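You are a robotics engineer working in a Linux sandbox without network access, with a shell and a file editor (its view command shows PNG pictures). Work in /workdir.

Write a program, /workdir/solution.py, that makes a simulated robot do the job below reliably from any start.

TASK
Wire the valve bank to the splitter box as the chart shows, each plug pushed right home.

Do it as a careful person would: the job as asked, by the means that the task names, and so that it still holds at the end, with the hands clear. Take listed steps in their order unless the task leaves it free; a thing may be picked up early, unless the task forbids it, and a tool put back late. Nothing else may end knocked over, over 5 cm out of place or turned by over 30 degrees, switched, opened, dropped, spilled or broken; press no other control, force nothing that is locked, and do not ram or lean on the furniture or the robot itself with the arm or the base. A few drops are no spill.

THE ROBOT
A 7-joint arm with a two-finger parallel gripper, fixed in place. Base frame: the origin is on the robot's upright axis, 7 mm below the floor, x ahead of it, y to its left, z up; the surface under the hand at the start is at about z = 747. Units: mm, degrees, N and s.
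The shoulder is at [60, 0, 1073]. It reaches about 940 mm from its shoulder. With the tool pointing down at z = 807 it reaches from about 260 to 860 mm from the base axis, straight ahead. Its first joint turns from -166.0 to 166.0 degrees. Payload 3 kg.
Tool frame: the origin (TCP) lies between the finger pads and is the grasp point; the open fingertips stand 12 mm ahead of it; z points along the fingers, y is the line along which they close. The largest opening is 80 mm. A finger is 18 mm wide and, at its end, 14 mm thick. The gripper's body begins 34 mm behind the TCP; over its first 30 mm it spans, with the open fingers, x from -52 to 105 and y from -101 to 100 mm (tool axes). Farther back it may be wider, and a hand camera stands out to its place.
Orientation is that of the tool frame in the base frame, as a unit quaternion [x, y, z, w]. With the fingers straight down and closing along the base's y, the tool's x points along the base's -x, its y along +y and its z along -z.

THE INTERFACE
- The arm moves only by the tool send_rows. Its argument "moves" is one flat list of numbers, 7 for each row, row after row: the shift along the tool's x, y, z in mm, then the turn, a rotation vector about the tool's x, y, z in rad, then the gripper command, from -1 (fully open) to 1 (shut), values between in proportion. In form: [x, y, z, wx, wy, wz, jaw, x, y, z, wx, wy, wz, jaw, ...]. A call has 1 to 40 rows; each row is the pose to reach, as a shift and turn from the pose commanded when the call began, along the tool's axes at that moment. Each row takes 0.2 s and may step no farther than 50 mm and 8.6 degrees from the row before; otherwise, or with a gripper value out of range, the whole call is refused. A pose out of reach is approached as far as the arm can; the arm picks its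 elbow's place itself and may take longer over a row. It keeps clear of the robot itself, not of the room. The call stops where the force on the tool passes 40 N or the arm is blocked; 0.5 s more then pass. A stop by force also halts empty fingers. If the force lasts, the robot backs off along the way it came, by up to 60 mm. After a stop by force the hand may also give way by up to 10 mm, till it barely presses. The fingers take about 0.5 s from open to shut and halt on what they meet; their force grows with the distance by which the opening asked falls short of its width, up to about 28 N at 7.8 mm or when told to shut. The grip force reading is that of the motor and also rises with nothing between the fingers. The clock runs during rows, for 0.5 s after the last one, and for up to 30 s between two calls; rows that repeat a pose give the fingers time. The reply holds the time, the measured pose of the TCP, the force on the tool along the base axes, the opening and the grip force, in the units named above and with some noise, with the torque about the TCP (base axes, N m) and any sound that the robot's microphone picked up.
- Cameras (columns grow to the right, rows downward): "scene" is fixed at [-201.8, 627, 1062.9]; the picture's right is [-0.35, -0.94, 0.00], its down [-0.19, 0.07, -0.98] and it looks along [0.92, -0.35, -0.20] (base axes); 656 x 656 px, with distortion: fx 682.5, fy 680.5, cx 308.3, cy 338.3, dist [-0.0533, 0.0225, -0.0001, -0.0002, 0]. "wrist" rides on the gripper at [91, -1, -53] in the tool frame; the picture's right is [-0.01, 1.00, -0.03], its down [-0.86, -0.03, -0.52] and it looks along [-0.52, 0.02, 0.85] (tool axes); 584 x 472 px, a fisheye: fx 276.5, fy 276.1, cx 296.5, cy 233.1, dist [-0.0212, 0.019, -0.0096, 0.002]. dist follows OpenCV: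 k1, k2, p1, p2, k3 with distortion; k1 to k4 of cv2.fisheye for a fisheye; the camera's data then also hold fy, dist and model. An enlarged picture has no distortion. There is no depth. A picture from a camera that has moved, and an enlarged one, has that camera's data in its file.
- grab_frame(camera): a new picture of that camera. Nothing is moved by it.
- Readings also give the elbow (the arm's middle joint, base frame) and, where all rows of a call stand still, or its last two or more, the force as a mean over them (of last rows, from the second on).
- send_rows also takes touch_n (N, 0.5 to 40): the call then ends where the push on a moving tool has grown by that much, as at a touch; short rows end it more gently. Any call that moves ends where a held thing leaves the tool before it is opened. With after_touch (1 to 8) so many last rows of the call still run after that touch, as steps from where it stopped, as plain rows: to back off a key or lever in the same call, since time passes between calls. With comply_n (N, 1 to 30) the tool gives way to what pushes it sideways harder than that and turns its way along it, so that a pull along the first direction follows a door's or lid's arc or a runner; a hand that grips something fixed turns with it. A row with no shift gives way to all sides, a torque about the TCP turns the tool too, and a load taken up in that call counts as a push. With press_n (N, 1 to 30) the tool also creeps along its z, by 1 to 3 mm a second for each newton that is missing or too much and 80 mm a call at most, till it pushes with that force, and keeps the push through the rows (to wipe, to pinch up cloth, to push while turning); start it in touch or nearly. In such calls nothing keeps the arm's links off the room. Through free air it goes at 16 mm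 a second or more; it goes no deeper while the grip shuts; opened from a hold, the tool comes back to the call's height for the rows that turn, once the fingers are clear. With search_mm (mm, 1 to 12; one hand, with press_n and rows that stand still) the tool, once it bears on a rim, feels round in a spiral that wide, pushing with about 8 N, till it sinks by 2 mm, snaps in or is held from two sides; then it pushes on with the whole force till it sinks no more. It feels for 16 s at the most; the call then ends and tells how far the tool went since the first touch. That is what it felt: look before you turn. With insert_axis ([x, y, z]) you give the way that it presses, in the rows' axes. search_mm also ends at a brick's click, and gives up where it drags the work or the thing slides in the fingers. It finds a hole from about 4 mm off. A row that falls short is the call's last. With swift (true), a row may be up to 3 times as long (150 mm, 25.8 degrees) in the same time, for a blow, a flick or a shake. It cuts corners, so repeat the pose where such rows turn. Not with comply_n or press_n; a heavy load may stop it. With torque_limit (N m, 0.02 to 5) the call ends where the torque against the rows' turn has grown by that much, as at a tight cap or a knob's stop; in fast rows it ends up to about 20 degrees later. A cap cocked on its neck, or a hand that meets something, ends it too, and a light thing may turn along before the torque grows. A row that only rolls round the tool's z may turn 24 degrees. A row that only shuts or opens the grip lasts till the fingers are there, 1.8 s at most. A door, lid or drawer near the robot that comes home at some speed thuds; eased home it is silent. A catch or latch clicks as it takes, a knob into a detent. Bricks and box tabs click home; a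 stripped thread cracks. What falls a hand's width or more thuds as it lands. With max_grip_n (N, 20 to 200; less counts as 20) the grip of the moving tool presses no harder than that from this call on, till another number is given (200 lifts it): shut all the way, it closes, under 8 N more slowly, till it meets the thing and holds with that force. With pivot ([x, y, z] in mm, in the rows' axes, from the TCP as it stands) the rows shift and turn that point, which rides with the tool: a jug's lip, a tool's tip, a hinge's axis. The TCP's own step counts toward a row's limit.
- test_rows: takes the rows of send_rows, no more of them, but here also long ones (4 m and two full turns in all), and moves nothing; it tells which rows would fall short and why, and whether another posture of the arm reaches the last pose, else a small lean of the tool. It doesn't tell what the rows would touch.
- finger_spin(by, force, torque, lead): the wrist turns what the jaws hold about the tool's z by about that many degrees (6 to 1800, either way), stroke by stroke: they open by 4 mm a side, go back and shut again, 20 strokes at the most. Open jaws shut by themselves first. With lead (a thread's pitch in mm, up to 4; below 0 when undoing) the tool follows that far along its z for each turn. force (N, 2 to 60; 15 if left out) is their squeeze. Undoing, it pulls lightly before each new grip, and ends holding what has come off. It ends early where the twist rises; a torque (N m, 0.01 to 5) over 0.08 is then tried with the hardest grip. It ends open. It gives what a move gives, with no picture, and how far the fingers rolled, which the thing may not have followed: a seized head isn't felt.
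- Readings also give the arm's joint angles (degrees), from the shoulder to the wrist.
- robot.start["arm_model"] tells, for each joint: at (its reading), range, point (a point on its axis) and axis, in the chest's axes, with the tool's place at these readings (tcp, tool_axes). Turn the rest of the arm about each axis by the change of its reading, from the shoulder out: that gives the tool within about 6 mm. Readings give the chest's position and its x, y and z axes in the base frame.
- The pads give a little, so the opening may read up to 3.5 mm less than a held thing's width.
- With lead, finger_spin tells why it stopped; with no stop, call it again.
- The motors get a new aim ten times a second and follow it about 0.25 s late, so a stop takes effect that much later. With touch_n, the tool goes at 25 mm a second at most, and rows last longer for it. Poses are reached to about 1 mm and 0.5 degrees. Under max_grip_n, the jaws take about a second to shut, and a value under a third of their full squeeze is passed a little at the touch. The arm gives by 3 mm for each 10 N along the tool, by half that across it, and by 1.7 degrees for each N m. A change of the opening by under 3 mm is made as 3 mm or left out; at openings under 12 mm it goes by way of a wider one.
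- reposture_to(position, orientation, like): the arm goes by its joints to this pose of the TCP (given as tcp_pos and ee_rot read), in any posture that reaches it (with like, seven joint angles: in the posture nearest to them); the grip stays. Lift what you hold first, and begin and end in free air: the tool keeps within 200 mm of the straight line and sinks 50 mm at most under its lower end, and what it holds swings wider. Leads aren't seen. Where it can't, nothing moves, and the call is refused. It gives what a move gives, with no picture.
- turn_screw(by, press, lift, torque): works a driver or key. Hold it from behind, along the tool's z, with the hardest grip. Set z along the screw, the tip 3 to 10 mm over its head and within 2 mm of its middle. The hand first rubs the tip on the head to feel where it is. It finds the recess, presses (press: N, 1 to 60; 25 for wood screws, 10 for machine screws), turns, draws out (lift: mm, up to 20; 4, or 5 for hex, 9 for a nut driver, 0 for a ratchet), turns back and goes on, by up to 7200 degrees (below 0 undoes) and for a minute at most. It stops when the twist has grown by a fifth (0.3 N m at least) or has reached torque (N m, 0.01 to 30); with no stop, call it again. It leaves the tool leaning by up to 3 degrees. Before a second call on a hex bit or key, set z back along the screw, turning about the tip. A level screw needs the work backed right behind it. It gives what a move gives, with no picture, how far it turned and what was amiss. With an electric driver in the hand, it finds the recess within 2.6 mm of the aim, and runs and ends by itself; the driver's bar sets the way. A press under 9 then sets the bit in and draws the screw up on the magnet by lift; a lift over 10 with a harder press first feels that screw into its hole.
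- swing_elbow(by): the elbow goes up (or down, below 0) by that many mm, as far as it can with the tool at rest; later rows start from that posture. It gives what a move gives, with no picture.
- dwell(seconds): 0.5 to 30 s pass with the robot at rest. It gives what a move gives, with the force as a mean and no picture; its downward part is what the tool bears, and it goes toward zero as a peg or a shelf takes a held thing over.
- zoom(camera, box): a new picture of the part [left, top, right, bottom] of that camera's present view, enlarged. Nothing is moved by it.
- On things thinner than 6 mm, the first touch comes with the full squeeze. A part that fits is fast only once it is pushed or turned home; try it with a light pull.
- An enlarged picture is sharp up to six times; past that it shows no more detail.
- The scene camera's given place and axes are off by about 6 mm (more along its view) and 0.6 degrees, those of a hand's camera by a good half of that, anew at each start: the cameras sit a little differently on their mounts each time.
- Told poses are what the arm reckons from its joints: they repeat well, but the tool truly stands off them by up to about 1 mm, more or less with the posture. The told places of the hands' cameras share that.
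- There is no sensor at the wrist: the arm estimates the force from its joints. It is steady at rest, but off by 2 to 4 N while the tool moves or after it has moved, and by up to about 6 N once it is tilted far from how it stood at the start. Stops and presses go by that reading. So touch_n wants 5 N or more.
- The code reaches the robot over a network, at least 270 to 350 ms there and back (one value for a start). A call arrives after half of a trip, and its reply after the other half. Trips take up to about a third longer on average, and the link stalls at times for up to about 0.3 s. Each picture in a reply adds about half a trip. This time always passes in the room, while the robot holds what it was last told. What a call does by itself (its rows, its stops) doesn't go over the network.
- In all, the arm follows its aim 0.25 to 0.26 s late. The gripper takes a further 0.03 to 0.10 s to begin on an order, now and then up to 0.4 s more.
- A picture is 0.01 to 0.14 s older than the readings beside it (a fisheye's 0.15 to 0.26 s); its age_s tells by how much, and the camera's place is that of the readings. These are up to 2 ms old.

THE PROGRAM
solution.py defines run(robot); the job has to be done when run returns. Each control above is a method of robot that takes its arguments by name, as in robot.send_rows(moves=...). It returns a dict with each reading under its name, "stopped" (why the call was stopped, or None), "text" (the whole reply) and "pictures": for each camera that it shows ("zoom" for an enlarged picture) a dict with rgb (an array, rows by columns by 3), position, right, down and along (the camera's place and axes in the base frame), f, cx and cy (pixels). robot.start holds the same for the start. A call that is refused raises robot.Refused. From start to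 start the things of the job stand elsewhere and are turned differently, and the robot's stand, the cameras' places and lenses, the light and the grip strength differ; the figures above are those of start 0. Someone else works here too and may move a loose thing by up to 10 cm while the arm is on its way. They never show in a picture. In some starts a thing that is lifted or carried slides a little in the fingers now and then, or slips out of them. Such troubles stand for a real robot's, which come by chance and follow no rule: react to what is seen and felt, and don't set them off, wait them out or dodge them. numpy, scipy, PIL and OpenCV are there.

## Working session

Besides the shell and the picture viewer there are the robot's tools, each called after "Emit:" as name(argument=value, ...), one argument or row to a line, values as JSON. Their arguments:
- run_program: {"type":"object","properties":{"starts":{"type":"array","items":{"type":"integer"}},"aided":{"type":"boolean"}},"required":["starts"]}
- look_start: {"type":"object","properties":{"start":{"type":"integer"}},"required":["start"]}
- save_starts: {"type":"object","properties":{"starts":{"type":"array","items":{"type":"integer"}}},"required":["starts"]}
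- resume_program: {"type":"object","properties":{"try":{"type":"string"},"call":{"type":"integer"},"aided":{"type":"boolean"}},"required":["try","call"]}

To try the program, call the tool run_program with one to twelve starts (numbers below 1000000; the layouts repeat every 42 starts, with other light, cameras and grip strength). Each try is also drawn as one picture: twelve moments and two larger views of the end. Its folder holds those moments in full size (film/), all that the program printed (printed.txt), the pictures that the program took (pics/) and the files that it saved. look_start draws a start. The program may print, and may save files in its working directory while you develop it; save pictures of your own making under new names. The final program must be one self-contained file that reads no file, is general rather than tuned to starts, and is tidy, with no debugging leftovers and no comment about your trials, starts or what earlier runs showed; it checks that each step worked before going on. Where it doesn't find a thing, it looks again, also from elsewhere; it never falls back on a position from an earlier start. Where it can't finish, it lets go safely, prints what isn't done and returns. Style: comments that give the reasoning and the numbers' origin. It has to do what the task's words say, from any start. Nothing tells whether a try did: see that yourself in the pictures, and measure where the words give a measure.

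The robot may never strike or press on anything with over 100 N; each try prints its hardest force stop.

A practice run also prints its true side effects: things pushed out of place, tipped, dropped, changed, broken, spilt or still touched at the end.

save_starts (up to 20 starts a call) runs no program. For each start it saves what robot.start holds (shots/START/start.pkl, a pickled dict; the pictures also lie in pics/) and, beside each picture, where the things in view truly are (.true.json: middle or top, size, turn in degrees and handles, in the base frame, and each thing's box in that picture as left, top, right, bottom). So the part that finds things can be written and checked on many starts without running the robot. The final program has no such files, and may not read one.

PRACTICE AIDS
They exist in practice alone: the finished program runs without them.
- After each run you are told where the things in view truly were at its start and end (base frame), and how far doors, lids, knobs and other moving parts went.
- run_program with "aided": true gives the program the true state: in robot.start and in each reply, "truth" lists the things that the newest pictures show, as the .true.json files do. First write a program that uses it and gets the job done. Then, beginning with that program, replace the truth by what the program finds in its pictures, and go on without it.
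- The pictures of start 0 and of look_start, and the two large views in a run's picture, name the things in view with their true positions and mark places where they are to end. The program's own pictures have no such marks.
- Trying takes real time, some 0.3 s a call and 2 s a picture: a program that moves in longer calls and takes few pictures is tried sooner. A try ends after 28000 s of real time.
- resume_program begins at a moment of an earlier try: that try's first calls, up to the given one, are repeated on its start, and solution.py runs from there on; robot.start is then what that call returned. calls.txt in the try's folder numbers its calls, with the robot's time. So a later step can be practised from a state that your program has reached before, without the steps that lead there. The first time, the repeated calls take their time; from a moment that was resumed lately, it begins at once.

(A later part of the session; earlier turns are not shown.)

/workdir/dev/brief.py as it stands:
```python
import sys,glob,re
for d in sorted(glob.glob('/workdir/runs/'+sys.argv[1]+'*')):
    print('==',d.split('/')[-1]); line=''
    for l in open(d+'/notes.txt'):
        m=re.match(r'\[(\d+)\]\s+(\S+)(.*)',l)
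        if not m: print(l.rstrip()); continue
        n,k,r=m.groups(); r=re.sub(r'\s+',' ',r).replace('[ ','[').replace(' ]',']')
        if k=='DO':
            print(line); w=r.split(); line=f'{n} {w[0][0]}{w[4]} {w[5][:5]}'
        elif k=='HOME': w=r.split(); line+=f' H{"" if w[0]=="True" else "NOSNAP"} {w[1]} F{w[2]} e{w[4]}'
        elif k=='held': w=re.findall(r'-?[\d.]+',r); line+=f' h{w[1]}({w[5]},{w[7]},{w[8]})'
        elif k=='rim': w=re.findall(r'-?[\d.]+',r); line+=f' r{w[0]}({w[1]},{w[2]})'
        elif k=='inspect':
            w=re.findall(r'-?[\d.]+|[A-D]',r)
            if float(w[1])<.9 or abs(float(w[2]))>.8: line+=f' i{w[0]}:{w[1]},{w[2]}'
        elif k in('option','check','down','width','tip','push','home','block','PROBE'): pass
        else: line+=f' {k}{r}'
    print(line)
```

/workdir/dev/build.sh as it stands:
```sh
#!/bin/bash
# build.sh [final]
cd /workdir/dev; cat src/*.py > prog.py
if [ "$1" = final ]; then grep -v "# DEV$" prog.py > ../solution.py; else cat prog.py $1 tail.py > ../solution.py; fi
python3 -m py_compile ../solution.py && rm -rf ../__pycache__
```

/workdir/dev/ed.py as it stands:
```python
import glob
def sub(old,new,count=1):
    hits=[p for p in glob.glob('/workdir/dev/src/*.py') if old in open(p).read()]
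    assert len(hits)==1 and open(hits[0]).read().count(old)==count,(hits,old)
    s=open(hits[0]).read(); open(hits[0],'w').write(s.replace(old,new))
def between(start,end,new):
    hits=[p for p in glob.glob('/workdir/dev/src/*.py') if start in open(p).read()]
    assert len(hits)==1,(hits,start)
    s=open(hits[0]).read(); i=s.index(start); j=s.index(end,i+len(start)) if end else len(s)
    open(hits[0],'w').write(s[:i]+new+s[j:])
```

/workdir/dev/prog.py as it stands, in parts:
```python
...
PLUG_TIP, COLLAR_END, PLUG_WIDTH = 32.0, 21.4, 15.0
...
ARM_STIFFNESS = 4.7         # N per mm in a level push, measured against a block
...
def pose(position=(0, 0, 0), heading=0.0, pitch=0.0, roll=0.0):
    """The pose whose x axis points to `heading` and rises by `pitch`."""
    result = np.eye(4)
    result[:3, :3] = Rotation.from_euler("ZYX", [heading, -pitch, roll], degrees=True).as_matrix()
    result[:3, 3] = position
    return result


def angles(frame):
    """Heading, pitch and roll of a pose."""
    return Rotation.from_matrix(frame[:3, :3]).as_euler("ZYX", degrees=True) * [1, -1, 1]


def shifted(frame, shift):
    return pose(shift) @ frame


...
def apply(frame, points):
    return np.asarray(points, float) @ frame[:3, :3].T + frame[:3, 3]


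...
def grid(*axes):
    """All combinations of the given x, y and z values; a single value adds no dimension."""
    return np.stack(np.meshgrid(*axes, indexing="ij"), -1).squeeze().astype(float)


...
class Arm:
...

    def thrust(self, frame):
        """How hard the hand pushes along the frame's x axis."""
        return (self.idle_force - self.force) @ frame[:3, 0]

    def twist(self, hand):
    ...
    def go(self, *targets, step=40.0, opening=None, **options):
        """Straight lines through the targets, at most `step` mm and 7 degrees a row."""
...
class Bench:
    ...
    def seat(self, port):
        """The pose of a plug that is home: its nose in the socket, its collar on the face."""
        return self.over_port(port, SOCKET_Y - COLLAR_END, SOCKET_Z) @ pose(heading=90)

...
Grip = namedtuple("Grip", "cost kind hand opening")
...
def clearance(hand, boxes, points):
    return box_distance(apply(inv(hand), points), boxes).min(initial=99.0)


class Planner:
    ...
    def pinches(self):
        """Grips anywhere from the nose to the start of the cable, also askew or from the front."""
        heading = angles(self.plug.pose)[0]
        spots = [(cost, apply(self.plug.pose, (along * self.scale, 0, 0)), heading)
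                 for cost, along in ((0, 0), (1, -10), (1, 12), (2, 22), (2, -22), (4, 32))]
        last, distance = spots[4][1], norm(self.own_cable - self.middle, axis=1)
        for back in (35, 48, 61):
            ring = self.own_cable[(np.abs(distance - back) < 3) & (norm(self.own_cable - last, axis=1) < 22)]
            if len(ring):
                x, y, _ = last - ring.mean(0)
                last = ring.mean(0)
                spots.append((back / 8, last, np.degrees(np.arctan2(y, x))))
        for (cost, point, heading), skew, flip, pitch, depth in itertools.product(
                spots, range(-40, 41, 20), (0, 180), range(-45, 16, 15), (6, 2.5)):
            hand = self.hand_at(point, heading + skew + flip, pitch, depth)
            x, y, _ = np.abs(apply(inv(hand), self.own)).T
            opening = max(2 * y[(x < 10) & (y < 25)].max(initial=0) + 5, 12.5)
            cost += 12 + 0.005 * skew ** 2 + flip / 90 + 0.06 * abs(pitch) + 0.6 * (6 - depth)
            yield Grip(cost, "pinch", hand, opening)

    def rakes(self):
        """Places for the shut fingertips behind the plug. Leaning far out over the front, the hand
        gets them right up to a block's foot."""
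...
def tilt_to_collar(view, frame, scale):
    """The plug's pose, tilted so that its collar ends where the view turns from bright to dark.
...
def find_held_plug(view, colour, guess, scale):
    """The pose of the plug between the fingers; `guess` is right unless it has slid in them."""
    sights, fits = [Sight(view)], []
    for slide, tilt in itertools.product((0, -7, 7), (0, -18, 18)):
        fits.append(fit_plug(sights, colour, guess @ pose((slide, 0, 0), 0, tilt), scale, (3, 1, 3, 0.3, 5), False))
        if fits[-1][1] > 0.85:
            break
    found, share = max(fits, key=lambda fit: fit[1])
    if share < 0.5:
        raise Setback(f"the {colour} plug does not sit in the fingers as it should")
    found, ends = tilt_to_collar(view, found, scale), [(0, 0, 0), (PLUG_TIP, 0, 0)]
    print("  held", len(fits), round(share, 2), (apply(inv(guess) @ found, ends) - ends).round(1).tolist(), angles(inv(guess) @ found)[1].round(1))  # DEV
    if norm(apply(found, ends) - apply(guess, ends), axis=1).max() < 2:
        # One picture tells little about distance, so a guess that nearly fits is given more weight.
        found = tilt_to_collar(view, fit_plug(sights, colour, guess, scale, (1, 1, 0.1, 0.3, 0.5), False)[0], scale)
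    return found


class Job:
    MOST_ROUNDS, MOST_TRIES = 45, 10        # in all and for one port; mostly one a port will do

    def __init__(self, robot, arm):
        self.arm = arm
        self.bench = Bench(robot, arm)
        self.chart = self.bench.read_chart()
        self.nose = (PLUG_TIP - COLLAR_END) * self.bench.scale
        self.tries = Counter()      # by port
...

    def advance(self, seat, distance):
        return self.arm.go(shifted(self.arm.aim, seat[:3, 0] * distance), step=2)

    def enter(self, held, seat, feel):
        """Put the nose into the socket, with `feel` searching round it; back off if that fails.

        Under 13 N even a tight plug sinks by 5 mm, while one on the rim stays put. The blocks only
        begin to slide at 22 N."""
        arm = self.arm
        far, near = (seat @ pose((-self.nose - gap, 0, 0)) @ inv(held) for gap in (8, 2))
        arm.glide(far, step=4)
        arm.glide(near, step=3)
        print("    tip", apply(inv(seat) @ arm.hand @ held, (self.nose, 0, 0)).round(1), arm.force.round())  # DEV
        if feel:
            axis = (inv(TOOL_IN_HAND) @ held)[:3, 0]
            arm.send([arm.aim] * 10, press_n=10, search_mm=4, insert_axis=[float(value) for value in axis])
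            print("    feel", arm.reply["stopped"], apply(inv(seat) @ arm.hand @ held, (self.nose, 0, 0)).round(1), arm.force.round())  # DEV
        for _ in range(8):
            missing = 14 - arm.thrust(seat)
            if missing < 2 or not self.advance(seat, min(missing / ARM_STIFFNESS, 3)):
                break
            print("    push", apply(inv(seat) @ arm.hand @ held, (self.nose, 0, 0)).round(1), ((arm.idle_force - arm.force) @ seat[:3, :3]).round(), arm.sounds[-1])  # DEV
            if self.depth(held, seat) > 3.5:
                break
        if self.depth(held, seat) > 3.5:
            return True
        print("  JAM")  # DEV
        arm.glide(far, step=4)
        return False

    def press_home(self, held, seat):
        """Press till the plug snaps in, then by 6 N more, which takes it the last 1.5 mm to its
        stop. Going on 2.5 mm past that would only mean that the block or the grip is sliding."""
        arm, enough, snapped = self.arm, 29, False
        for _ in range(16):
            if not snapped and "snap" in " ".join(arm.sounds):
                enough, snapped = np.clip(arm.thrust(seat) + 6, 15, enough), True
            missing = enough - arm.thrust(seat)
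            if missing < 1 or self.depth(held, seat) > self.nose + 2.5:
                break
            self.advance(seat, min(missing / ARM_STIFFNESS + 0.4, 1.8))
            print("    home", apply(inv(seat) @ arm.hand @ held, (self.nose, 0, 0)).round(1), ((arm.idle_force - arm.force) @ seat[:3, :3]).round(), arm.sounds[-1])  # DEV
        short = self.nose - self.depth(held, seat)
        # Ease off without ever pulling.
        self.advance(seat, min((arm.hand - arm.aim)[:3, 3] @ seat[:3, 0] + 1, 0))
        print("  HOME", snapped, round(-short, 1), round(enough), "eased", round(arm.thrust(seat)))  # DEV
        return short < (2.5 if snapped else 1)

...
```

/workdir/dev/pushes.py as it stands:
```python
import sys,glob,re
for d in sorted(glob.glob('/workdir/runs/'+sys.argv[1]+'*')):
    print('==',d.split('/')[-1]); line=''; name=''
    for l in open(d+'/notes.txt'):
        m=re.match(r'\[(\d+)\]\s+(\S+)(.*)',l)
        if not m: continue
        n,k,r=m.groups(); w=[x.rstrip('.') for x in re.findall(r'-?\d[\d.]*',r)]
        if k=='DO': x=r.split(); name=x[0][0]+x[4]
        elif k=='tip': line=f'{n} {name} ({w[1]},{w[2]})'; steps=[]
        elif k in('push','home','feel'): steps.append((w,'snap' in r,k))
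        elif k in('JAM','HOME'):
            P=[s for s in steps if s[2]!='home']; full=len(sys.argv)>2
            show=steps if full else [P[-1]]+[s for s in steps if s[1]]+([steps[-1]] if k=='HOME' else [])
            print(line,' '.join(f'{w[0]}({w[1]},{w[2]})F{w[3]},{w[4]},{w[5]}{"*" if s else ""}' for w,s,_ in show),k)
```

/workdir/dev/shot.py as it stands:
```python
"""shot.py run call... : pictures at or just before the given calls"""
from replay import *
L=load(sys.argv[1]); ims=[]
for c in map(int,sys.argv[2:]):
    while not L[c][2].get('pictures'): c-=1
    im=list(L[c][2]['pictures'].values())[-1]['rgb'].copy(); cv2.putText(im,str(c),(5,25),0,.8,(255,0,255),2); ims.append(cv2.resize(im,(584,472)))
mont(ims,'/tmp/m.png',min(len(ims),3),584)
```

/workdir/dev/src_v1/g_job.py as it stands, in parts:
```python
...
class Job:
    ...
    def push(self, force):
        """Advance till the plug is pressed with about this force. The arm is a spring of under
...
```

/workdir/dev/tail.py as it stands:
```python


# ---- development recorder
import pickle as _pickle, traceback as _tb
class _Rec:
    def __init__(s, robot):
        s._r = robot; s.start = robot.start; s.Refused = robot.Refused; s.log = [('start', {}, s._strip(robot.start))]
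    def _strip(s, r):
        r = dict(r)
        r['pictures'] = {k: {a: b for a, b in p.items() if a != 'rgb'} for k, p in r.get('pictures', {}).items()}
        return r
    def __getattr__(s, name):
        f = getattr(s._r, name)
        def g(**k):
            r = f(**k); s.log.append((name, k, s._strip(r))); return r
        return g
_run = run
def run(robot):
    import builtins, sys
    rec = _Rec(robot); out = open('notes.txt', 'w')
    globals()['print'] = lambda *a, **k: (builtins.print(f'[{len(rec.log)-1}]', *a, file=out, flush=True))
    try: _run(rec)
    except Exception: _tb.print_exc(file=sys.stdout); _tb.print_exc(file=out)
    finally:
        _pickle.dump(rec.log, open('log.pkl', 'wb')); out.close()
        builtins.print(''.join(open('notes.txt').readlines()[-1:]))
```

View /tmp/m.png

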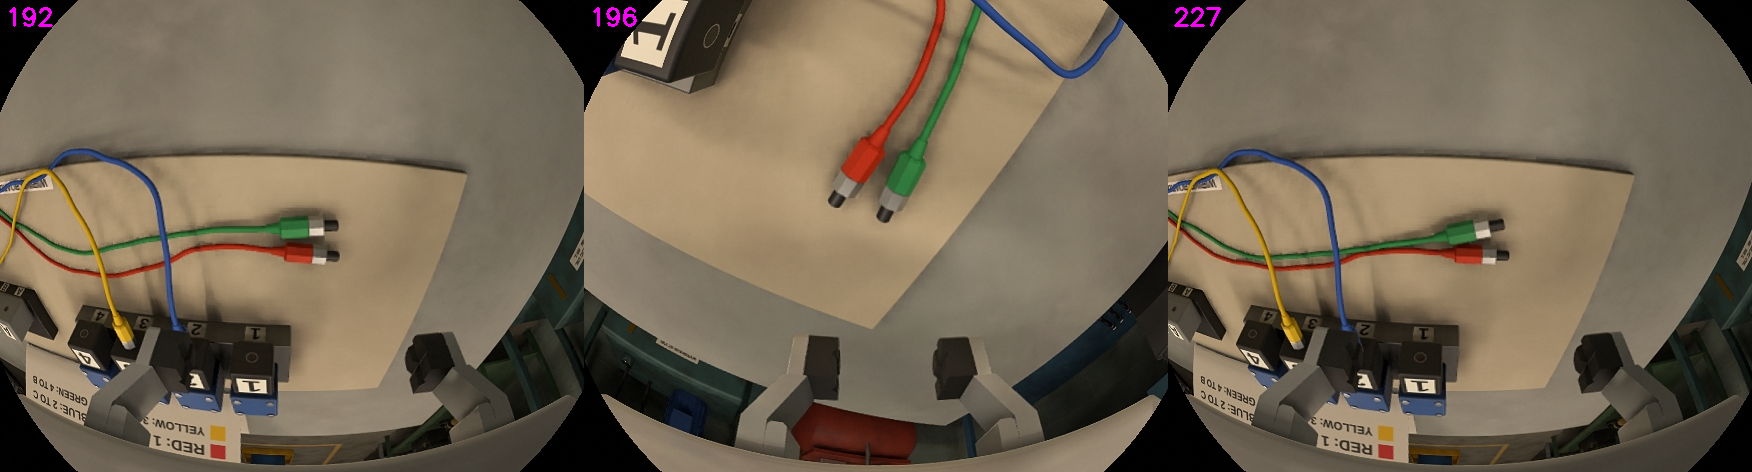

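```bash
cd /workdir/dev; cat > e.py <<'E'
from ed import *
between('''    found, ends = tilt_to_collar''','''class Job''','''    found = tilt_to_collar(view, found, scale)
    ends = [(0, 0, 0), (PLUG_TIP, 0, 0)]  # DEV
    print("  held", len(fits), round(share, 2), (apply(inv(guess) @ found, ends) - ends).round(1).tolist(), angles(inv(guess) @ found)[1].round(1))  # DEV
    # The pads hide the plug's flanks, so it looks farther off; the correction was measured by touch.
    return found @ pose((-1.2, 0, -0.15))


''')
sub('''            x, y, _ = np.abs(apply(inv(hand), self.own)).T
            opening = max(2 * y[(x < 10) & (y < 25)].max(initial=0) + 5, 12.5)
            cost += 12 + 0.005 * skew ** 2 + flip / 90 + 0.06 * abs(pitch) + 0.6 * (6 - depth)
            yield Grip(cost, "pinch", hand, opening)
''','''            x, y, _ = np.abs(apply(inv(hand), self.own)).T
            opening = max(2 * y[(x < 10) & (y < 25)].max(initial=0) + 5, 12.5)
            bite = -clearance(hand, between_pads, core)
            if bite > 0.8:
                cost += 12 + 0.005 * skew ** 2 + flip / 90 + 0.06 * abs(pitch) + 0.8 * max(6 - bite, 0)
                yield Grip(cost, "pinch", hand, opening)
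''')
sub('''        for (cost, point, heading), skew''','''        core = np.r_[apply(self.plug.pose, grid(np.arange(-28, 29), [0], [0]) * self.scale), self.own_cable]
        between_pads = np.array([[(-9, -20, 0), (9, 20, 18)]])
        for (cost, point, heading), skew''')
sub('''    def thrust(self, frame):
        """How hard the hand pushes along the frame's x axis."""
        return (self.idle_force - self.force) @ frame[:3, 0]
''','''    def push(self, frame):
        """How hard the hand pushes along each of the frame's axes."""
        return (self.idle_force - self.force) @ frame[:3, :3]
''')
sub("arm.thrust(seat)","arm.push(seat)[0]",4)
sub('''    def advance(self, seat, distance):
        return self.arm.go(shifted(self.arm.aim, seat[:3, 0] * distance), step=2)
''','''    def advance(self, seat, distance, aside=(0, 0)):
        return self.arm.go(shifted(self.arm.aim, seat[:3, :3] @ (distance, *aside)), step=2)
''')
sub('''            self.advance(seat, min(missing / ARM_STIFFNESS + 0.4, 1.8))
''','''            # The arm bends aside as it pushes, which would wedge the nose: so give way.
            aside = np.clip(-0.7 * arm.push(seat)[1:] / ARM_STIFFNESS, -0.6, 0.6)
            self.advance(seat, min(missing / ARM_STIFFNESS + 0.4, 1.8), aside)
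''')
E
python3 e.py; ./build.sh
```

```text
(no output)
```

Emit:
run_program(
  starts=[1,5,10,12,13,17,18,24],
  aided=true,
)

```text
start 1: the program ran to its end; ended at 572 s after 324 calls; force stops 0; side effects: none; picture: runs/016_start1/film.png
truly, at the start (base frame, mm): yellow lead middle [624.0, 384.0, 755.0]; yellow plug middle [409.0, 586.0, 759.0], turned 47.0 degrees; yellow plug middle [839.0, 181.0, 759.0], turned -133.0 degrees; red lead middle [550.0, 383.0, 757.0]; red plug middle [360.0, 586.0, 759.0], turned 51.0 degrees; red plug middle [729.0, 175.0, 759.0], turned -119.0 degrees; green lead middle [581.0, 343.0, 755.0]; green plug middle [366.0, 534.0, 759.0], turned 51.0 degrees; green plug middle [785.0, 145.0, 759.0], turned -148.0 degrees; blue lead middle [532.0, 330.0, 755.0]; blue plug middle [317.0, 533.0, 759.0], turned 47.0 degrees; blue plug middle [748.0, 127.0, 759.0], turned -133.0 degrees
truly, at the end (base frame, mm): yellow lead middle [620.0, 351.0, 772.0]; yellow plug middle [541.0, 491.0, 804.0], turned -44.0 degrees; yellow plug middle [797.0, 250.0, 804.0], turned 137.0 degrees; red lead middle [539.0, 389.0, 772.0]; red plug middle [450.0, 577.0, 804.0], turned -43.0 degrees; red plug middle [692.0, 349.0, 804.0], turned -42.0 degrees; green lead middle [605.0, 347.0, 772.0]; green plug middle [587.0, 447.0, 804.0], turned -44.0 degrees; green plug middle [727.0, 316.0, 804.0], turned 171.0 degrees; blue lead middle [552.0, 320.0, 773.0]; blue plug middle [496.0, 533.0, 804.0], turned -43.0 degrees; blue plug middle [762.0, 283.0, 804.0], turned -43.0 degrees; valve bank middle [561.0, 557.0, 790.0], turned -43.0 degrees; wiring board middle [643.0, 425.0, 748.0], turned -43.0 degrees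; wiring chart middle [842.0, 624.0, 884.0], turned -43.0 degrees; splitter box middle [787.0, 345.0, 789.0], turned -43.0 degrees
[324] All eight plugs are home.

start 5: the program ran to its end; ended at 685 s after 374 calls; force stops 0; side effects: none; picture: runs/016_start5/film.png
truly, at the start (base frame, mm): yellow lead middle [630.0, 421.0, 743.0]; yellow plug middle [451.0, 649.0, 747.0], turned 50.0 degrees; yellow plug middle [846.0, 250.0, 747.0], turned -91.0 degrees; red lead middle [594.0, 442.0, 743.0]; red plug middle [391.0, 626.0, 747.0], turned 84.0 degrees; red plug middle [786.0, 227.0, 747.0], turned -132.0 degrees; green lead middle [567.0, 370.0, 743.0]; green plug middle [398.0, 582.0, 747.0], turned 61.0 degrees; green plug middle [745.0, 224.0, 748.0], turned -73.0 degrees; blue lead middle [556.0, 390.0, 743.0]; blue plug middle [350.0, 576.0, 747.0], turned 54.0 degrees; blue plug middle [741.0, 175.0, 747.0], turned -140.0 degrees
truly, at the end (base frame, mm): yellow lead middle [573.0, 374.0, 762.0]; yellow plug middle [551.0, 551.0, 787.0], turned -46.0 degrees; yellow plug middle [798.0, 305.0, 787.0], turned -45.0 degrees; red lead middle [565.0, 432.0, 760.0]; red plug middle [471.0, 632.0, 787.0], turned 68.0 degrees; red plug middle [705.0, 396.0, 787.0], turned -43.0 degrees; green lead middle [553.0, 344.0, 756.0]; green plug middle [591.0, 511.0, 787.0], turned -46.0 degrees; green plug middle [736.0, 366.0, 787.0], turned -45.0 degrees; blue lead middle [547.0, 402.0, 759.0]; blue plug middle [511.0, 592.0, 787.0], turned -46.0 degrees; blue plug middle [767.0, 335.0, 787.0], turned -44.0 degrees; valve bank middle [572.0, 611.0, 775.0], turned -46.0 degrees; wiring board middle [649.0, 476.0, 736.0],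 turned -45.0 degrees; wiring chart middle [842.0, 697.0, 872.0], turned -46.0 degrees; splitter box middle [791.0, 391.0, 774.0], turned -44.0 degrees
[374] All eight plugs are home.

start 10: the program ran to its end; ended at 723 s after 396 calls; force stops 0; side effects: none; picture: runs/016_start10/film.png
truly, at the start (base frame, mm): yellow lead middle [582.0, -218.0, 749.0]; yellow plug middle [616.0, 75.0, 753.0], turned -6.0 degrees; yellow plug middle [549.0, -510.0, 753.0], turned 173.0 degrees; red lead middle [496.0, -188.0, 751.0]; red plug middle [576.0, 63.0, 754.0], turned -47.0 degrees; red plug middle [519.0, -471.0, 753.0], turned 173.0 degrees; green lead middle [517.0, -202.0, 749.0]; green plug middle [547.0, 78.0, 753.0], turned -9.0 degrees; green plug middle [498.0, -484.0, 753.0], turned 179.0 degrees; blue lead middle [485.0, -183.0, 749.0]; blue plug middle [527.0, 85.0, 753.0], turned -23.0 degrees; blue plug middle [466.0, -455.0, 753.0], turned 168.0 degrees; splitter box middle [646.0, -371.0, 781.0], turned -96.0 degrees; wiring board middle [626.0, -207.0, 742.0], turned -96.0 degrees; valve bank middle [681.0, -63.0, 782.0], turned -96.0 degrees
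truly, at the end (base frame, mm): yellow lead middle [493.0, -218.0, 762.0]; yellow plug middle [621.0, -85.0, 795.0], turned -97.0 degrees; yellow plug middle [584.0, -433.0, 795.0], turned -98.0 degrees; red lead middle [521.0, -170.0, 768.0]; red plug middle [635.0, 32.0, 795.0], turned -163.0 degrees; red plug middle [598.0, -298.0, 795.0], turned 85.0 degrees; green lead middle [517.0, -199.0, 766.0]; green plug middle [615.0, -144.0, 795.0], turned -97.0 degrees; green plug middle [593.0, -343.0, 795.0], turned -94.0 degrees; blue lead middle [491.0, -189.0, 764.0]; blue plug middle [628.0, -26.0, 795.0], turned -97.0 degrees; blue plug middle [589.0, -388.0, 795.0], turned -96.0 degrees; valve bank middle [683.0, -63.0, 782.0], turned -97.0 degrees; wiring board middle [627.0, -208.0, 742.0], turned -96.0 degrees; wiring chart middle [896.0, -238.0, 878.0], turned -96.0 degrees; splitter box middle [650.0, -372.0, 781.0], turned -96.0 degrees
[396] All eight plugs are home.

start 12: the program ran to its end; ended at 1125 s after 604 calls; force stops 0; side effects: none; picture: runs/016_start12/film.png
truly, at the start (base frame, mm): yellow lead middle [609.0, -167.0, 757.0]; yellow plug middle [645.0, 70.0, 759.0], turned -66.0 degrees; yellow plug middle [666.0, -431.0, 758.0], turned 167.0 degrees; red lead middle [603.0, -169.0, 754.0]; red plug middle [586.0, 125.0, 758.0], turned 3.0 degrees; red plug middle [619.0, -462.0, 758.0], turned -177.0 degrees; green lead middle [572.0, -225.0, 754.0]; green plug middle [539.0, 38.0, 759.0], turned 5.0 degrees; green plug middle [588.0, -505.0, 758.0], turned 180.0 degrees; blue lead middle [534.0, -180.0, 754.0]; blue plug middle [541.0, 101.0, 758.0], turned -29.0 degrees; blue plug middle [551.0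, -471.0, 758.0], turned -177.0 degrees; wiring board middle [679.0, -184.0, 747.0], turned -87.0 degrees; valve bank middle [710.0, -32.0, 787.0], turned -87.0 degrees; splitter box middle [727.0, -342.0, 786.0], turned -87.0 degrees
truly, at the end (base frame, mm): yellow lead middle [605.0, -187.0, 764.0]; yellow plug middle [652.0, 82.0, 758.0], turned -48.0 degrees; yellow plug middle [689.0, -413.0, 800.0], turned -88.0 degrees; red lead middle [590.0, -155.0, 774.0]; red plug middle [652.0, 52.0, 799.0], turned 95.0 degrees; red plug middle [678.0, -281.0, 800.0], turned -83.0 degrees; green lead middle [581.0, -217.0, 770.0]; green plug middle [660.0, -122.0, 800.0], turned -89.0 degrees; green plug middle [681.0, -325.0, 799.0], turned -84.0 degrees; blue lead middle [553.0, -213.0, 767.0]; blue plug middle [655.0, -6.0, 799.0], turned -86.0 degrees; blue plug middle [685.0, -369.0, 799.0], turned -85.0 degrees; splitter box middle [741.0, -342.0, 786.0], turned -85.0 degrees; wiring board middle [682.0, -184.0, 747.0], turned -87.0 degrees; wiring chart middle [951.0, -169.0, 871.0], turned -87.0 degrees; valve bank middle [714.0, -32.0, 787.0], turned -87.0 degrees
[604] Not done: yellow plug for port 3.

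start 13: the program ran to its end; ended at 763 s after 410 calls; force stops 0; side effects: none; picture: runs/016_start13/film.png
truly, at the start (base frame, mm): yellow lead middle [589.0, 461.0, 751.0]; yellow plug middle [407.0, 636.0, 753.0], turned 3.0 degrees; yellow plug middle [807.0, 336.0, 753.0], turned -123.0 degrees; red lead middle [563.0, 462.0, 749.0]; red plug middle [334.0, 647.0, 753.0], turned 51.0 degrees; red plug middle [792.0, 277.0, 753.0], turned -130.0 degrees; green lead middle [576.0, 426.0, 750.0]; green plug middle [344.0, 596.0, 753.0], turned 51.0 degrees; green plug middle [784.0, 251.0, 755.0], turned -157.0 degrees; blue lead middle [547.0, 419.0, 751.0]; blue plug middle [313.0, 566.0, 753.0], turned 52.0 degrees; blue plug middle [753.0, 221.0, 753.0], turned -129.0 degrees
truly, at the end (base frame, mm): yellow lead middle [581.0, 431.0, 768.0]; yellow plug middle [521.0, 570.0, 796.0], turned -40.0 degrees; yellow plug middle [793.0, 350.0, 796.0], turned -169.0 degrees; red lead middle [556.0, 460.0, 763.0]; red plug middle [429.0, 645.0, 795.0], turned -39.0 degrees; red plug middle [687.0, 436.0, 796.0], turned -36.0 degrees; green lead middle [579.0, 428.0, 765.0]; green plug middle [568.0, 533.0, 796.0], turned -40.0 degrees; green plug middle [721.0, 408.0, 796.0], turned -41.0 degrees; blue lead middle [539.0, 433.0, 765.0]; blue plug middle [475.0, 608.0, 796.0], turned -39.0 degrees; blue plug middle [757.0, 379.0, 795.0], turned -38.0 degrees; valve bank middle [536.0, 635.0, 783.0], turned -39.0 degrees; wiring board middle [627.0, 509.0, 742.0], turned -39.0 degrees; wiring chart middle [807.0, 724.0, 874.0], turned -39.0 degrees; splitter box middle [777.0, 439.0, 782.0], turned -39.0 degrees
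[410] All eight plugs are home.

start 17: the program ran to its end; ended at 605 s after 331 calls; force stops 0; side effects: none; picture: runs/016_start17/film.png
truly, at the start (base frame, mm): yellow lead middle [535.0, 491.0, 752.0]; yellow plug middle [309.0, 681.0, 757.0], turned 50.0 degrees; yellow plug middle [762.0, 301.0, 757.0], turned -130.0 degrees; red lead middle [496.0, 482.0, 752.0]; red plug middle [307.0, 656.0, 757.0], turned 37.0 degrees; red plug middle [713.0, 297.0, 757.0], turned -130.0 degrees; green lead middle [511.0, 445.0, 752.0]; green plug middle [290.0, 620.0, 757.0], turned 35.0 degrees; green plug middle [722.0, 246.0, 757.0], turned -132.0 degrees; blue lead middle [444.0, 453.0, 752.0]; blue plug middle [244.0, 625.0, 757.0], turned 11.0 degrees; blue plug middle [654.0, 263.0, 757.0], turned -135.0 degrees
truly, at the end (base frame, mm): yellow lead middle [507.0, 439.0, 775.0]; yellow plug middle [446.0, 593.0, 801.0], turned -41.0 degrees; yellow plug middle [715.0, 367.0, 801.0], turned -19.0 degrees; red lead middle [468.0, 494.0, 770.0]; red plug middle [350.0, 674.0, 801.0], turned -40.0 degrees; red plug middle [605.0, 459.0, 802.0], turned -38.0 degrees; green lead middle [509.0, 435.0, 774.0]; green plug middle [494.0, 552.0, 801.0], turned -41.0 degrees; green plug middle [641.0, 429.0, 801.0], turned 141.0 degrees; blue lead middle [472.0, 449.0, 777.0]; blue plug middle [398.0, 633.0, 801.0], turned -39.0 degrees; blue plug middle [678.0, 398.0, 801.0], turned -39.0 degrees; splitter box middle [700.0, 461.0, 787.0], turned -40.0 degrees; wiring board middle [551.0, 534.0, 745.0], turned -40.0 degrees; wiring chart middle [716.0, 745.0, 868.0], turned -40.0 degrees; valve bank middle [462.0, 661.0, 788.0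], turned -40.0 degrees
[331] All eight plugs are home.

start 18: the program ran to its end; ended at 467 s after 282 calls; force stops 0; side effects: none; picture: runs/016_start18/film.png
truly, at the start (base frame, mm): yellow lead middle [737.0, -83.0, 746.0]; yellow plug middle [708.0, 210.0, 751.0], turned 6.0 degrees; yellow plug middle [766.0, -377.0, 751.0], turned -174.0 degrees; red lead middle [698.0, -65.0, 746.0]; red plug middle [669.0, 224.0, 751.0], turned 17.0 degrees; red plug middle [680.0, -351.0, 751.0], turned 162.0 degrees; green lead middle [661.0, -106.0, 747.0]; green plug middle [645.0, 150.0, 751.0], turned -44.0 degrees; green plug middle [699.0, -388.0, 751.0], turned -174.0 degrees; blue lead middle [641.0, -52.0, 746.0]; blue plug middle [603.0, 230.0, 751.0], turned 6.0 degrees; blue plug middle [642.0, -327.0, 751.0], turned -167.0 degrees; valve bank middle [801.0, 89.0, 781.0], turned -84.0 degrees; wiring board middle [777.0, -64.0, 739.0], turned -84.0 degrees
truly, at the end (base frame, mm): yellow lead middle [719.0, -112.0, 763.0]; yellow plug middle [747.0, 54.0, 794.0], turned -86.0 degrees; yellow plug middle [781.0, -294.0, 794.0], turned -84.0 degrees; red lead middle [683.0, -35.0, 765.0]; red plug middle [735.0, 173.0, 794.0], turned -83.0 degrees; red plug middle [767.0, -157.0, 794.0], turned -83.0 degrees; green lead middle [674.0, -116.0, 767.0]; green plug middle [753.0, -6.0, 794.0], turned -85.0 degrees; green plug middle [772.0, -203.0, 794.0], turned -84.0 degrees; blue lead middle [657.0, -59.0, 765.0]; blue plug middle [741.0, 113.0, 794.0], turned -85.0 degrees; blue plug middle [777.0, -248.0, 793.0], turned -84.0 degrees; splitter box middle [834.0, -220.0, 780.0], turned -84.0 degrees; wiring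 board middle [778.0, -64.0, 739.0], turned -84.0 degrees; wiring chart middle [1048.0, -37.0, 861.0], turned -84.0 degrees; valve bank middle [803.0, 89.0, 781.0], turned -84.0 degrees
[282] All eight plugs are home.

start 24: the program ran to its end; ended at 704 s after 390 calls; force stops 0; side effects: none; picture: runs/016_start24/film.png
truly, at the start (base frame, mm): yellow lead middle [634.0, -15.0, 743.0]; yellow plug middle [607.0, 278.0, 747.0], turned 5.0 degrees; yellow plug middle [661.0, -307.0, 747.0], turned -175.0 degrees; red lead middle [596.0, 2.0, 744.0]; red plug middle [580.0, 274.0, 747.0], turned 31.0 degrees; red plug middle [631.0, -263.0, 748.0], turned -142.0 degrees; green lead middle [579.0, -29.0, 744.0]; green plug middle [545.0, 229.0, 748.0], turned 20.0 degrees; green plug middle [597.0, -281.0, 747.0], turned -159.0 degrees; blue lead middle [538.0, 15.0, 743.0]; blue plug middle [557.0, 296.0, 747.0], turned -31.0 degrees; blue plug middle [571.0, -272.0, 747.0], turned -172.0 degrees; valve bank middle [700.0, 157.0, 775.0], turned -85.0 degrees
truly, at the end (base frame, mm): yellow lead middle [543.0, -39.0, 755.0]; yellow plug middle [648.0, 123.0, 786.0], turned -83.0 degrees; yellow plug middle [680.0, -222.0, 787.0], turned -85.0 degrees; red lead middle [591.0, 16.0, 761.0]; red plug middle [638.0, 237.0, 788.0], turned 94.0 degrees; red plug middle [668.0, -92.0, 787.0], turned -84.0 degrees; green lead middle [583.0, -24.0, 758.0]; green plug middle [654.0, 67.0, 788.0], turned -86.0 degrees; green plug middle [672.0, -135.0, 787.0], turned -84.0 degrees; blue lead middle [546.0, 9.0, 758.0]; blue plug middle [643.0, 181.0, 787.0], turned -86.0 degrees; blue plug middle [676.0, -178.0, 787.0], turned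 -84.0 degrees; splitter box middle [730.0, -152.0, 774.0], turned -85.0 degrees; wiring board middle [676.0, 4.0, 736.0], turned -85.0 degrees; wiring chart middle [952.0, 20.0, 855.0], turned -82.0 degrees; valve bank middle [702.0, 157.0, 775.0], turned -85.0 degrees
[390] All eight plugs are home.
```

```bash
cd /workdir; python3 dev/brief.py 016 | cut -c1-230 | head -150
```

```text
== 016_start1
 calibrated 38 38 [-0.41 -2.05 6.05 -0.21 0.17 0.04] 1.046 [159.9 40.] 0.01
28 g4 strai h1.0(2.8,-0.8,2.4) r0.64(0.3,-0.5) JAM h1.0(2.1,0.1,0.7) r0.4(0.3,-0.5) H 0.3 F15 e1
66 gB pinch
82 gB strai h1.0(1.7,-0.8,-0.1) r0.8(0.1,-0.1) H -0.5 F15 e2
116 bC strai h1.0(1.6,-1.3,-0.4) r0.79(0.1,-0.5) H -0.1 F29 e-3
152 rA strai h1.0(2.2,-1.4,0.0) r0.55(0.4,-0.5) H -0.3 F17 e7
182 b2 strai h1.0(0.6,-1.5,-0.5) r0.82(0.1,-0.3) H -0.7 F22 e2
216 y3 pinch
232 y3 strai h1.0(1.8,-0.0,2.9) r0.74(-0.2,-0.5) H -1.0 F21 e-1
264 yD strai h1.0(1.7,-0.9,-0.5) r0.78(0.2,-0.2) H -1.2 F15 e1
296 r1 strai h0.97(1.4,-1.3,-0.1) r0.87(0.1,-0.3) H -0.5 F17 e3 All eight plugs are home.
== 016_start10
 calibrated 38 38 [-1.99 1.7 3.84 0.13 -0.07 0.08] 0.991 [159.9 39.9] 0.02
28 y3 pinch
44 b2 pinch
60 g4 pinch
76 bC strai h1.0(2.3,-1.4,0.6) r0.77(0.4,0.) H 0.3 F15 e3
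107 gB strai h0.97(2.5,-0.9,1.3) r0.6(0.2,0.1) H 0.6 F16 e4
139 rA rake
152 g4 strai h0.97(1.6,-0.6,0.8) r0.81(0.4,0.) H -0.0 F15 e3
184 rA pinch
200 b2 pinch
216 y3 strai h1.0(1.2,-0.8,0.9) r0.7(0.5,-0.2) H -0.4 F19 e2
248 rA strai h1.0(1.9,-0.8,0.6) r0.8(0.2,0.2) H 0.8 F17 e0
281 b2 strai h1.0(1.8,-1.1,0.6) r0.77(0.3,0.) H -0.2 F15 e0 i3:1.0,-0.9
314 yD strai h1.0(3.1,-1.4,1.7) r0.65(0.2,0.) H 2.9 F21 e-2 i3:1.0,-0.9
351 r1 pinch
367 r1 strai h1.0(0.8,-0.8,0.2) r1.07(0.2,-0.3) H -0.8 F19 e4 i3:1.0,-0.9 All eight plugs are home.
== 016_start12
 calibrated 38 38 [3.94 0.08 -2.61 -0.12 0.1 -0.45] 0.972 [160.1 40.] 0.03
28 b2 strai h1.0(0.2,-0.8,-0.6) r0.69(0.3,-0.1) H -0.8 F22 e1
61 g4 strai h1.0(1.1,2.7,7.2) r0.76(-0.1,-0.6) JAM h0.97(3.0,-3.4,-3.3) h0.99(1.3,0.1,0.3) r0.49(-0.2,-0.5) HNOSNAP 1.1 F29 e-1
105 rA strai h0.97(3.7,-3.2,-0.4) h0.97(2.1,-0.2,1.3) r0.41(0.,0.) HNOSNAP 3.1 F29 e2 iA:1.0,-2.8 The red plug for port A is not home.
140 r1 strai h1.0(0.6,0.4,3.2) r0.69(0.3,0.) H -0.6 F18 e5 i4:1.0,-1.1
171 y3 pinch Setback: the yellow plug is no longer where it was i4:1.0,-1.
186 gB strai h0.97(3.8,-1.4,1.2) h1.0(2.5,-0.3,1.6) r0.62(-0.2,-0.2) H 3.2 F29 e-2 i4:1.0,-1.
224 rA strai H -0.4 F15 e3 i4:1.0,-1.
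249 bC strai h1.0(2.2,-1.2,0.8) r0.73(-0.2,0.) H 0.6 F16 e2 i4:1.0,-1.3
283 y3 rake Setback: the fingers met something on the way down i1:1.0,-2.6 The red plug for port 1 is not home. i4:0.99,-1.4
299 r1 strai HNOSNAP -0.1 F29 e3 i1:1.0,-1.9 The red plug for port 1 is not home. i4:0.99,-1.1
325 r1 strai HNOSNAP -0.2 F29 e2 i1:1.0,-1.1 i4:0.99,-1.2
351 y3 rake Setback: the fingers met something on the way down i1:0.96,-3.4 The red plug for port 1 is not home. i4:1.0,-1.2
367 r1 strai HNOSNAP -1.2 F29 e4 Setback: the red plug for port 1 did not go right home i4:1.0,-1.2
395 r1 strai HNOSNAP -0.2 F29 e4 i1:1.0,-1.3 i4:0.99,-1.3
420 y3 rake Setback: the yellow plug is no longer where it was i1:1.0,-1.3 i4:1.0,-1.3
433 y3 rake Setback: the yellow plug is no longer where it was i1:1.0,-1.4 i4:0.99,-1.4
446 y3 rake Setback: the yellow plug is no longer where it was i1:1.0,-1.2 i4:1.0,-1.2
459 y3 pinch Setback: the yellow plug is no longer where it was i1:1.0,-1.2 i4:1.0,-1.2
474 y3 rake Setback: the yellow plug is no longer where it was i1:1.0,-1.2 i4:1.0,-1.2
487 y3 rake Setback: the yellow plug is no longer where it was i1:1.0,-1.1 i4:0.99,-1.3
500 yD pinch
516 y3 rake Setback: the yellow plug is no longer where it was i1:1.0,-1.3 i4:1.0,-1.3
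529 yD strai h0.99(2.8,-1.5,2.5) r0.64(-0.1,-0.3) HNOSNAP 4.6 F29 e-2 iD:1.0,-2.2 The yellow plug for port D is not home.
563 yD strai HNOSNAP 2.9 F29 e-2 iD:1.0,-2.1 The yellow plug for port D is not home.
587 yD strai H -0.2 F20 e1 Not done: yellow plug for port 3.
== 016_start13
 calibrated 39 39 [-0.37 -0.02 1.81 0.23 0.2 -0.16] 0.994 [160.1 40.] 0.02
28 g4 strai h1.0(0.9,-0.4,-0.6) r0.91(0.3,0.2) H -0.5 F15 e4
58 bC strai h1.0(0.6,-0.7,-0.5) r0.89(0.3,0.2) H -0.5 F15 e2
88 gB pinch
104 gB strai h1.0(2.3,-0.7,0.3) r0.75(0.,0.3) H 0.2 F15 e4
136 rA pinch
152 y3 pinch
168 rA strai h1.0(1.1,-0.4,-0.2) r0.73(-0.2,0.1) H -0.8 F19 e5
199 y3 strai h1.0(1.1,-1.0,-0.9) r0.79(0.2,0.) H -0.4 F19 e5
248 b2 strai h1.0(0.4,-1.5,-2.4) r0.74(0.1,0.) H 1.6 F25 e2
283 yD rake
296 r1 strai h1.0(0.2,-0.7,-0.6) r0.61(0.3,0.) H -0.6 F17 e2
329 yD pinch
345 yD strai Setback: the fingers met something on the way down
366 yD strai Setback: the fingers met something on the way down
383 yD strai h1.0(0.1,0.9,-0.4) r1.06(-0.1,-0.1) H -1.1 F15 e5 All eight plugs are home.
== 016_start17
 calibrated 39 39 [-0.04 1.92 1.81 -0.18 -0.23 0.25] 1.046 [159.8 39.9] 0.0
28 b2 strai h1.0(0.3,-0.8,-0.6) r0.73(0.4,-0.4) H -0.8 F15 e1
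60 g4 pinch
76 rA strai h1.0(3.0,-0.8,1.2) r0.86(0.3,-0.1) H 0.2 F15 e9
106 g4 strai h1.0(1.0,-0.8,-0.4) r0.78(0.4,-0.4) H -1.3 F17 e5
137 y3 pinch
153 gB strai h1.0(1.2,-1.2,-0.4) r0.8(0.,-0.2) H -0.5 F17 e2
186 y3 strai h1.0(1.1,-0.7,-0.5) r0.87(0.2,-0.4) H -1.0 F17 e3
218 bC strai h1.0(0.7,-0.9,-1.2) r0.76(0.1,-0.5) H -1.5 F16 e4
250 yD strai h1.0(2.6,-1.4,0.4) r0.75(0.4,-0.1) H 0.6 F18 e-1
284 r1 pinch
300 r1 strai h1.0(0.4,0.2,0.7) r0.86(0.6,-0.3) H -0.7 F23 e1 All eight plugs are home.
== 016_start18
 calibrated 39 39 [1. 1.21 -6.7 -0.17 0.06 -0.25] 1.003 [159.9 39.9] 0.03
28 g4 strai h0.99(1.7,-1.0,0.5) r0.72(0.5,-0.1) H 0.1 F16 e3
59 bC strai h1.0(1.0,-0.8,-0.0) r0.73(0.2,0.2) H 0.1 F15 e5
89 gB strai h0.99(1.0,-0.7,0.4) r0.62(0.3,0.) H -0.4 F15 e4
122 rA strai h0.97(2.5,-0.8,1.9) r0.71(0.2,0.1) H 0.8 F15 e4
153 y3 strai h0.99(2.8,-0.4,3.1) r0.41(0.3,-0.2) H 0.2 F29 e-5
188 b2 strai h1.0(1.4,-1.4,0.2) r0.69(0.4,-0.1) H -0.2 F23 e4
223 yD strai h1.0(0.6,-0.7,0.4) r0.97(0.4,-0.1) H -0.9 F15 e2
255 r1 strai h1.0(1.8,-0.8,0.7) r0.81(0.6,-0.2) H -0.5 F18 e1 i3:1.0,-1. All eight plugs are home.
== 016_start24
 calibrated 37 37 [-0.49 -0.16 -0.55 -0.55 0.02 0.01] 0.948 [159.9 39.9] 0.01
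28 y3 pinch
44 y3 strai h1.0(2.3,-0.7,1.3) r0.86(0.5,-0.2) H 0.5 F23 e4
76 g4 strai h0.88(1.4,-1.4,0.2) r0.49(0.3,-0.4) H 1.3 F28 e-4 i3:1.0,-0.9
111 bC pinch
127 bC strai h1.0(0.4,-1.5,-1.8) r0.71(0.5,-0.1) H -0.1 F16 e1
158 gB strai h0.94(1.0,-0.9,-0.5) r0.59(0.4,0.) H -0.3 F19 e1 i3:1.0,-1.
192 rA pinch
208 rA strai h1.0(1.6,-0.7,0.5) r0.7(-0.1,0.) H 0.2 F15 e4
238 b2 pinch
254 b2 strai h1.0(1.8,-1.2,0.7) r0.93(0.6,-0.4) H -0.3 F20 e4 i3:1.0,-1.
287 yD pinch
303 r1 pinch
319 yD strai h1.0(1.4,-0.7,0.4) r0.81(0.5,0.1) H -0.1 F15 e5 i3:1.0,-1.
351 r1 strai h1.0(0.5,3.2,7.1) h1.0(2.4,0.1,2.1) r0.72(0.5,-0.2) JAM h1.0(1.0,-3.6,-6.7) h1.0(0.2,0.3,-0.9) r0.67(0.4,-0.1) H -0.4 F15 e3 i3:1.0,-1.3 All eight plugs are home.
== 016_start5
 calibrated 38 37 [-1.69 4.1 -2.66 -0.26 0.51 -0.03] 0.95 [159.8 39.9] 0.02
28 g4 strai h0.88(1.6,1.2,5.7) r0.62(0.3,-0.5) H -1.2 F15 e5
57 gB strai h1.0(-0.2,2.1,3.8) r0.39(0.3,-0.2) H -0.3 F15 e5
88 bC strai h0.98(-0.4,2.6,4.6) r0.49(0.3,-0.3) Setback: the blue plug for port C has slid too far in the fingers
112 bC strai h1.0(-0.6,3.3,4.6) h1.0(1.6,0.3,-0.2) r0.49(0.2,0.1) Setback: the blue plug for port C has slid too far in the fingers
138 bC strai h1.0(1.7,-0.8,0.5) r0.89(0.6,-0.1) H -0.2 F18 e5
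168 rA pinch
184 y3 pinch
200 rA strai h1.0(1.2,-1.0,0.1) r0.61(0.4,-0.1) H -0.1 F18 e6
230 b2 strai h1.0(2.0,-1.1,0.1) r0.77(0.4,0.) H 0.3 F20 e3
264 y3 strai h1.0(3.3,0.4,4.0) r0.64(0.3,-0.5) H -0.1 F23 e3 i4:0.9,-1.
297 yD pinch
313 r1 strai h1.0(2.4,-1.0,1.2) r0.72(0.4,-0.3) H 0.1 F17 e4
346 yD strai h1.0(0.1,2.2,1.6) r0.57(0.4,-0.1) H 3.0 F18 e3 All eight plugs are home.
```

```bash
cd /workdir; python3 dev/pushes.py 016_start12 full | sed -n '2p;4,5p;7p;9p;15,17p' | cut -c1-520; echo; python3 dev/pushes.py 016_start1/ full | grep " bC\| b2"| cut -c1-520;  python3 dev/pushes.py 016_start18 full | grep " y3"| cut -c1-520; cd dev; python3 shot.py 016_start12 24 26 173 285 422 102; grep "^\[28\]\|^\[61\]\|^\[140\]" ../runs/016_start12/notes.txt | sed 's/np.float64//;s/array//;s/  */ /g'
```

```text
39 b2 (-0.2,0.1) 0.1(-0,-0.2)F3,0,-1 1.4(-0.1,-0.6)F5,-0,-1 2.7(-0.2,-0.4)F7,0,-0 3.2(-0.2,-0.4)F9,0,-1 3.9(-0.3,-0.4)F12,-1,-2 4.3(0,-0.5)F14,-0,-2 5.4(0.1,-0.5)F19,-1,-4 6.9(-0.2,-0.3)F17,-2,-2 8.3(-0,-0.4)F16,-0,-2* 9.4(-0.1,-0.1)F20,-0,-3 9.5(-0.1,-0.1)F22,-2,-4 HOME
83 g4 (-0,-0.5) 0.3(-0.2,-0.4)F0,-0,1 3.2(-0.2,-0.6)F3,1,2 4.4(-0.3,-0.7)F4,0,2 6.1(-0.4,-0.9)F6,1,0 6.8(-0.4,-1)F10,1,-1 7.8(-0.6,-1.1)F12,-0,-1 8.6(-0.5,-1)F16,0,-0 8.8(-0.5,-1)F21,-0,-2 10.2(-0.5,-1.7)F20,-1,-1 11.3(-0.4,-2.1)F22,-1,-1 11.4(-0.4,-2.1)F28,-2,-4 HOME
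118 rA (0.2,-0.1) 1.2(-0.1,0.4)F-1,0,1 2.7(-0,-0.6)F2,2,1 4.5(-0.4,-1.1)F3,2,1 6.2(-0.3,-1.3)F4,2,0 7.3(-0.6,-1.5)F6,-0,-1 8.4(-0.4,-1.6)F8,0,1 8.4(-0.4,-1.5)F13,-1,-3 8.6(-0.4,-1.5)F17,-2,-2 9.8(-0.3,-1.5)F21,-3,-3 11.4(0.1,-1.6)F20,-2,-2 13.4(0.9,-1.7)F20,-4,-1 HOME
199 gB (0,-0) 0.7(-0.2,-0.1)F-0,-0,-1 2.7(-0.3,-0.8)F2,-0,-0 4.5(-0.2,-1.4)F5,-0,1 6.2(-0.3,-1.4)F6,-0,0 7(-0.1,-1.6)F8,-1,0 8.1(-0.3,-1.5)F11,-2,-1 8.7(-0.2,-1.6)F13,-2,-2 9(-0.3,-1.6)F17,-3,-2 9.9(-0.3,-1.6)F17,-1,-2 11.1(-0.1,-1.7)F20,-2,-3 11.4(-0,-1.7)F23,-3,-2 13.5(0.2,-1.8)F23,-3,-2* HOME
260 bC (0.3,0) 0.7(-0.4,0)F-0,-1,-0 2.5(-0.3,-0.6)F4,-1,-0 4.2(-0.2,-1)F5,-0,0 5(-0.1,-0.8)F7,-0,-0 6.3(-0.3,-0.8)F9,-0,-1 7.3(-0.2,-1)F10,-1,-1 9.7(-0.2,-0.9)F10,-1,-2* 10.7(-0.2,-1.1)F11,-1,-1 10.8(-0.2,-1)F15,-1,-1 10.9(-0.3,-1)F19,-2,-2 HOME
541 yD (-0.4,-0.2) 0.4(-0.2,-0)F1,1,0 2.6(-0.5,-1)F3,-0,-1 4.2(-0.2,-1)F6,-2,-1 4.9(-0.3,-0.7)F9,-2,-1 6.2(-0.4,-1)F11,-3,-2 7.2(-0.2,-0.9)F13,-1,-2 7.3(-0.2,-1)F16,-2,-2 11(-1.2,-0.9)F10,3,1 11.1(-1.3,-1)F17,-1,-2 11.3(-1.2,-0.9)F19,-0,-2 14.9(-2.3,-0.9)F14,4,1 7.4(0.6,-0)F5,-2,-2 7.4(0.5,0)F11,-3,-3 7.6(0.4,0.1)F15,-4,-3 7.7(0.4,0.1)F17,-3,-3 8.4(0.1,0.3)F23,-4,-4 10.1(-0.5,-0)F19,0,-2 13.2(-2.1,-0.1)F17,3,-1 HOME
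541 yD (-0.4,-0.2) 0.4(-0.2,-0)F1,1,0 2.6(-0.5,-1)F3,-0,-1 4.2(-0.2,-1)F6,-2,-1 4.9(-0.3,-0.7)F9,-2,-1 6.2(-0.4,-1)F11,-3,-2 7.2(-0.2,-0.9)F13,-1,-2 7.3(-0.2,-1)F16,-2,-2 11(-1.2,-0.9)F10,3,1 11.1(-1.3,-1)F17,-1,-2 11.3(-1.2,-0.9)F19,-0,-2 14.9(-2.3,-0.9)F14,4,1 7.4(0.6,-0)F5,-2,-2 7.4(0.5,0)F11,-3,-3 7.6(0.4,0.1)F15,-4,-3 7.7(0.4,0.1)F17,-3,-3 8.4(0.1,0.3)F23,-4,-4 10.1(-0.5,-0)F19,0,-2 13.2(-2.1,-0.1)F17,3,-1 8(0.5,-0.5)F7,-2,-1 8.1(0.5,-0.4)F13,-3,-2 9.3(0.5,-0.3)F14,-3,-2* 9.6(0.5,-0.3)F17,-3,-1 10(0.2,-0.4)F19

164 y3 (0.2,0.2) 0.9(-0.3,0.2)F1,-1,-0 2.3(-0.3,-0)F5,0,-1 4.2(-0.3,-0)F4,2,-1 4.9(-0.3,0)F9,-1,-2 5.8(-0.3,-0.1)F13,-0,-3 6.7(-0.3,-0.1)F14,0,-2 7.5(-0.4,-0.1)F19,-0,-5 7.9(-0.3,-0.1)F21,-0,-4 9.1(-0.1,-0.2)F24,-1,-3 9.3(-0.1,-0.3)F27,-1,-3 10.4(-0.3,-0.4)F28,-2,-3* 10.7(-0.3,-0.4)F27,-1,-2 10.9(-0.3,-0.6)F31,-0,-3 HOME
[28] option red plug for port 1 [-308. -76. 7.] [179. -0.] 0.43 ('straight', 0.0, ([179., -5.]))
[28] option blue plug for port 2 [-288. -125. 7.] [148. -0.] 0.0 ('straight', 0.0, ([148., -5.]))
[28] option yellow plug for port 3 [-254. -25. 7.] [110. -5.] 0.0 ('pinch', (16.2), ([90., 15.]))
[28] option green plug for port 4 [-224. -128. 7.] [-178. -0.] 0.58 ('straight', 0.6, ([-178., -5.]))
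[28] DO blue plug for port 2 straight
[61] option red plug for port 1 [-308. -76. 7.] [180. -0.] 0.43 ('straight', (0.0), ([180., -5.]))
[61] option yellow plug for port 3 [-254. -26. 7.] [111. -0.] 0.0 ('pinch', (20.4), ([94., 15.]))
[61] option green plug for port 4 [-224. -128. 7.] [-178. -0.] 0.58 ('straight', (0.0), ([-178., -5.]))
[61] DO green plug for port 4 straight
[140] option red plug for port 1 [-299. -94. 7.] [-177. -0.] 0.05 ('straight', (0.0), ([-177., -5.]))
[140] option yellow plug for port 3 [-254. -18. 7.] [128. -0.] 0 ('pinch', (30.1), ([-92., -45.]))
[140] DO red plug for port 1 straightTraceback (most recent call last):
  File "/workdir/dev/pushes.py", line 4, in <module>
    for l in open(d+'/notes.txt'):
             ~~~~^^^^^^^^^^^^^^^^
NotADirectoryError: [Errno 20] Not a directory: '/workdir/runs/016_start1/calls.txt/notes.txt'
```

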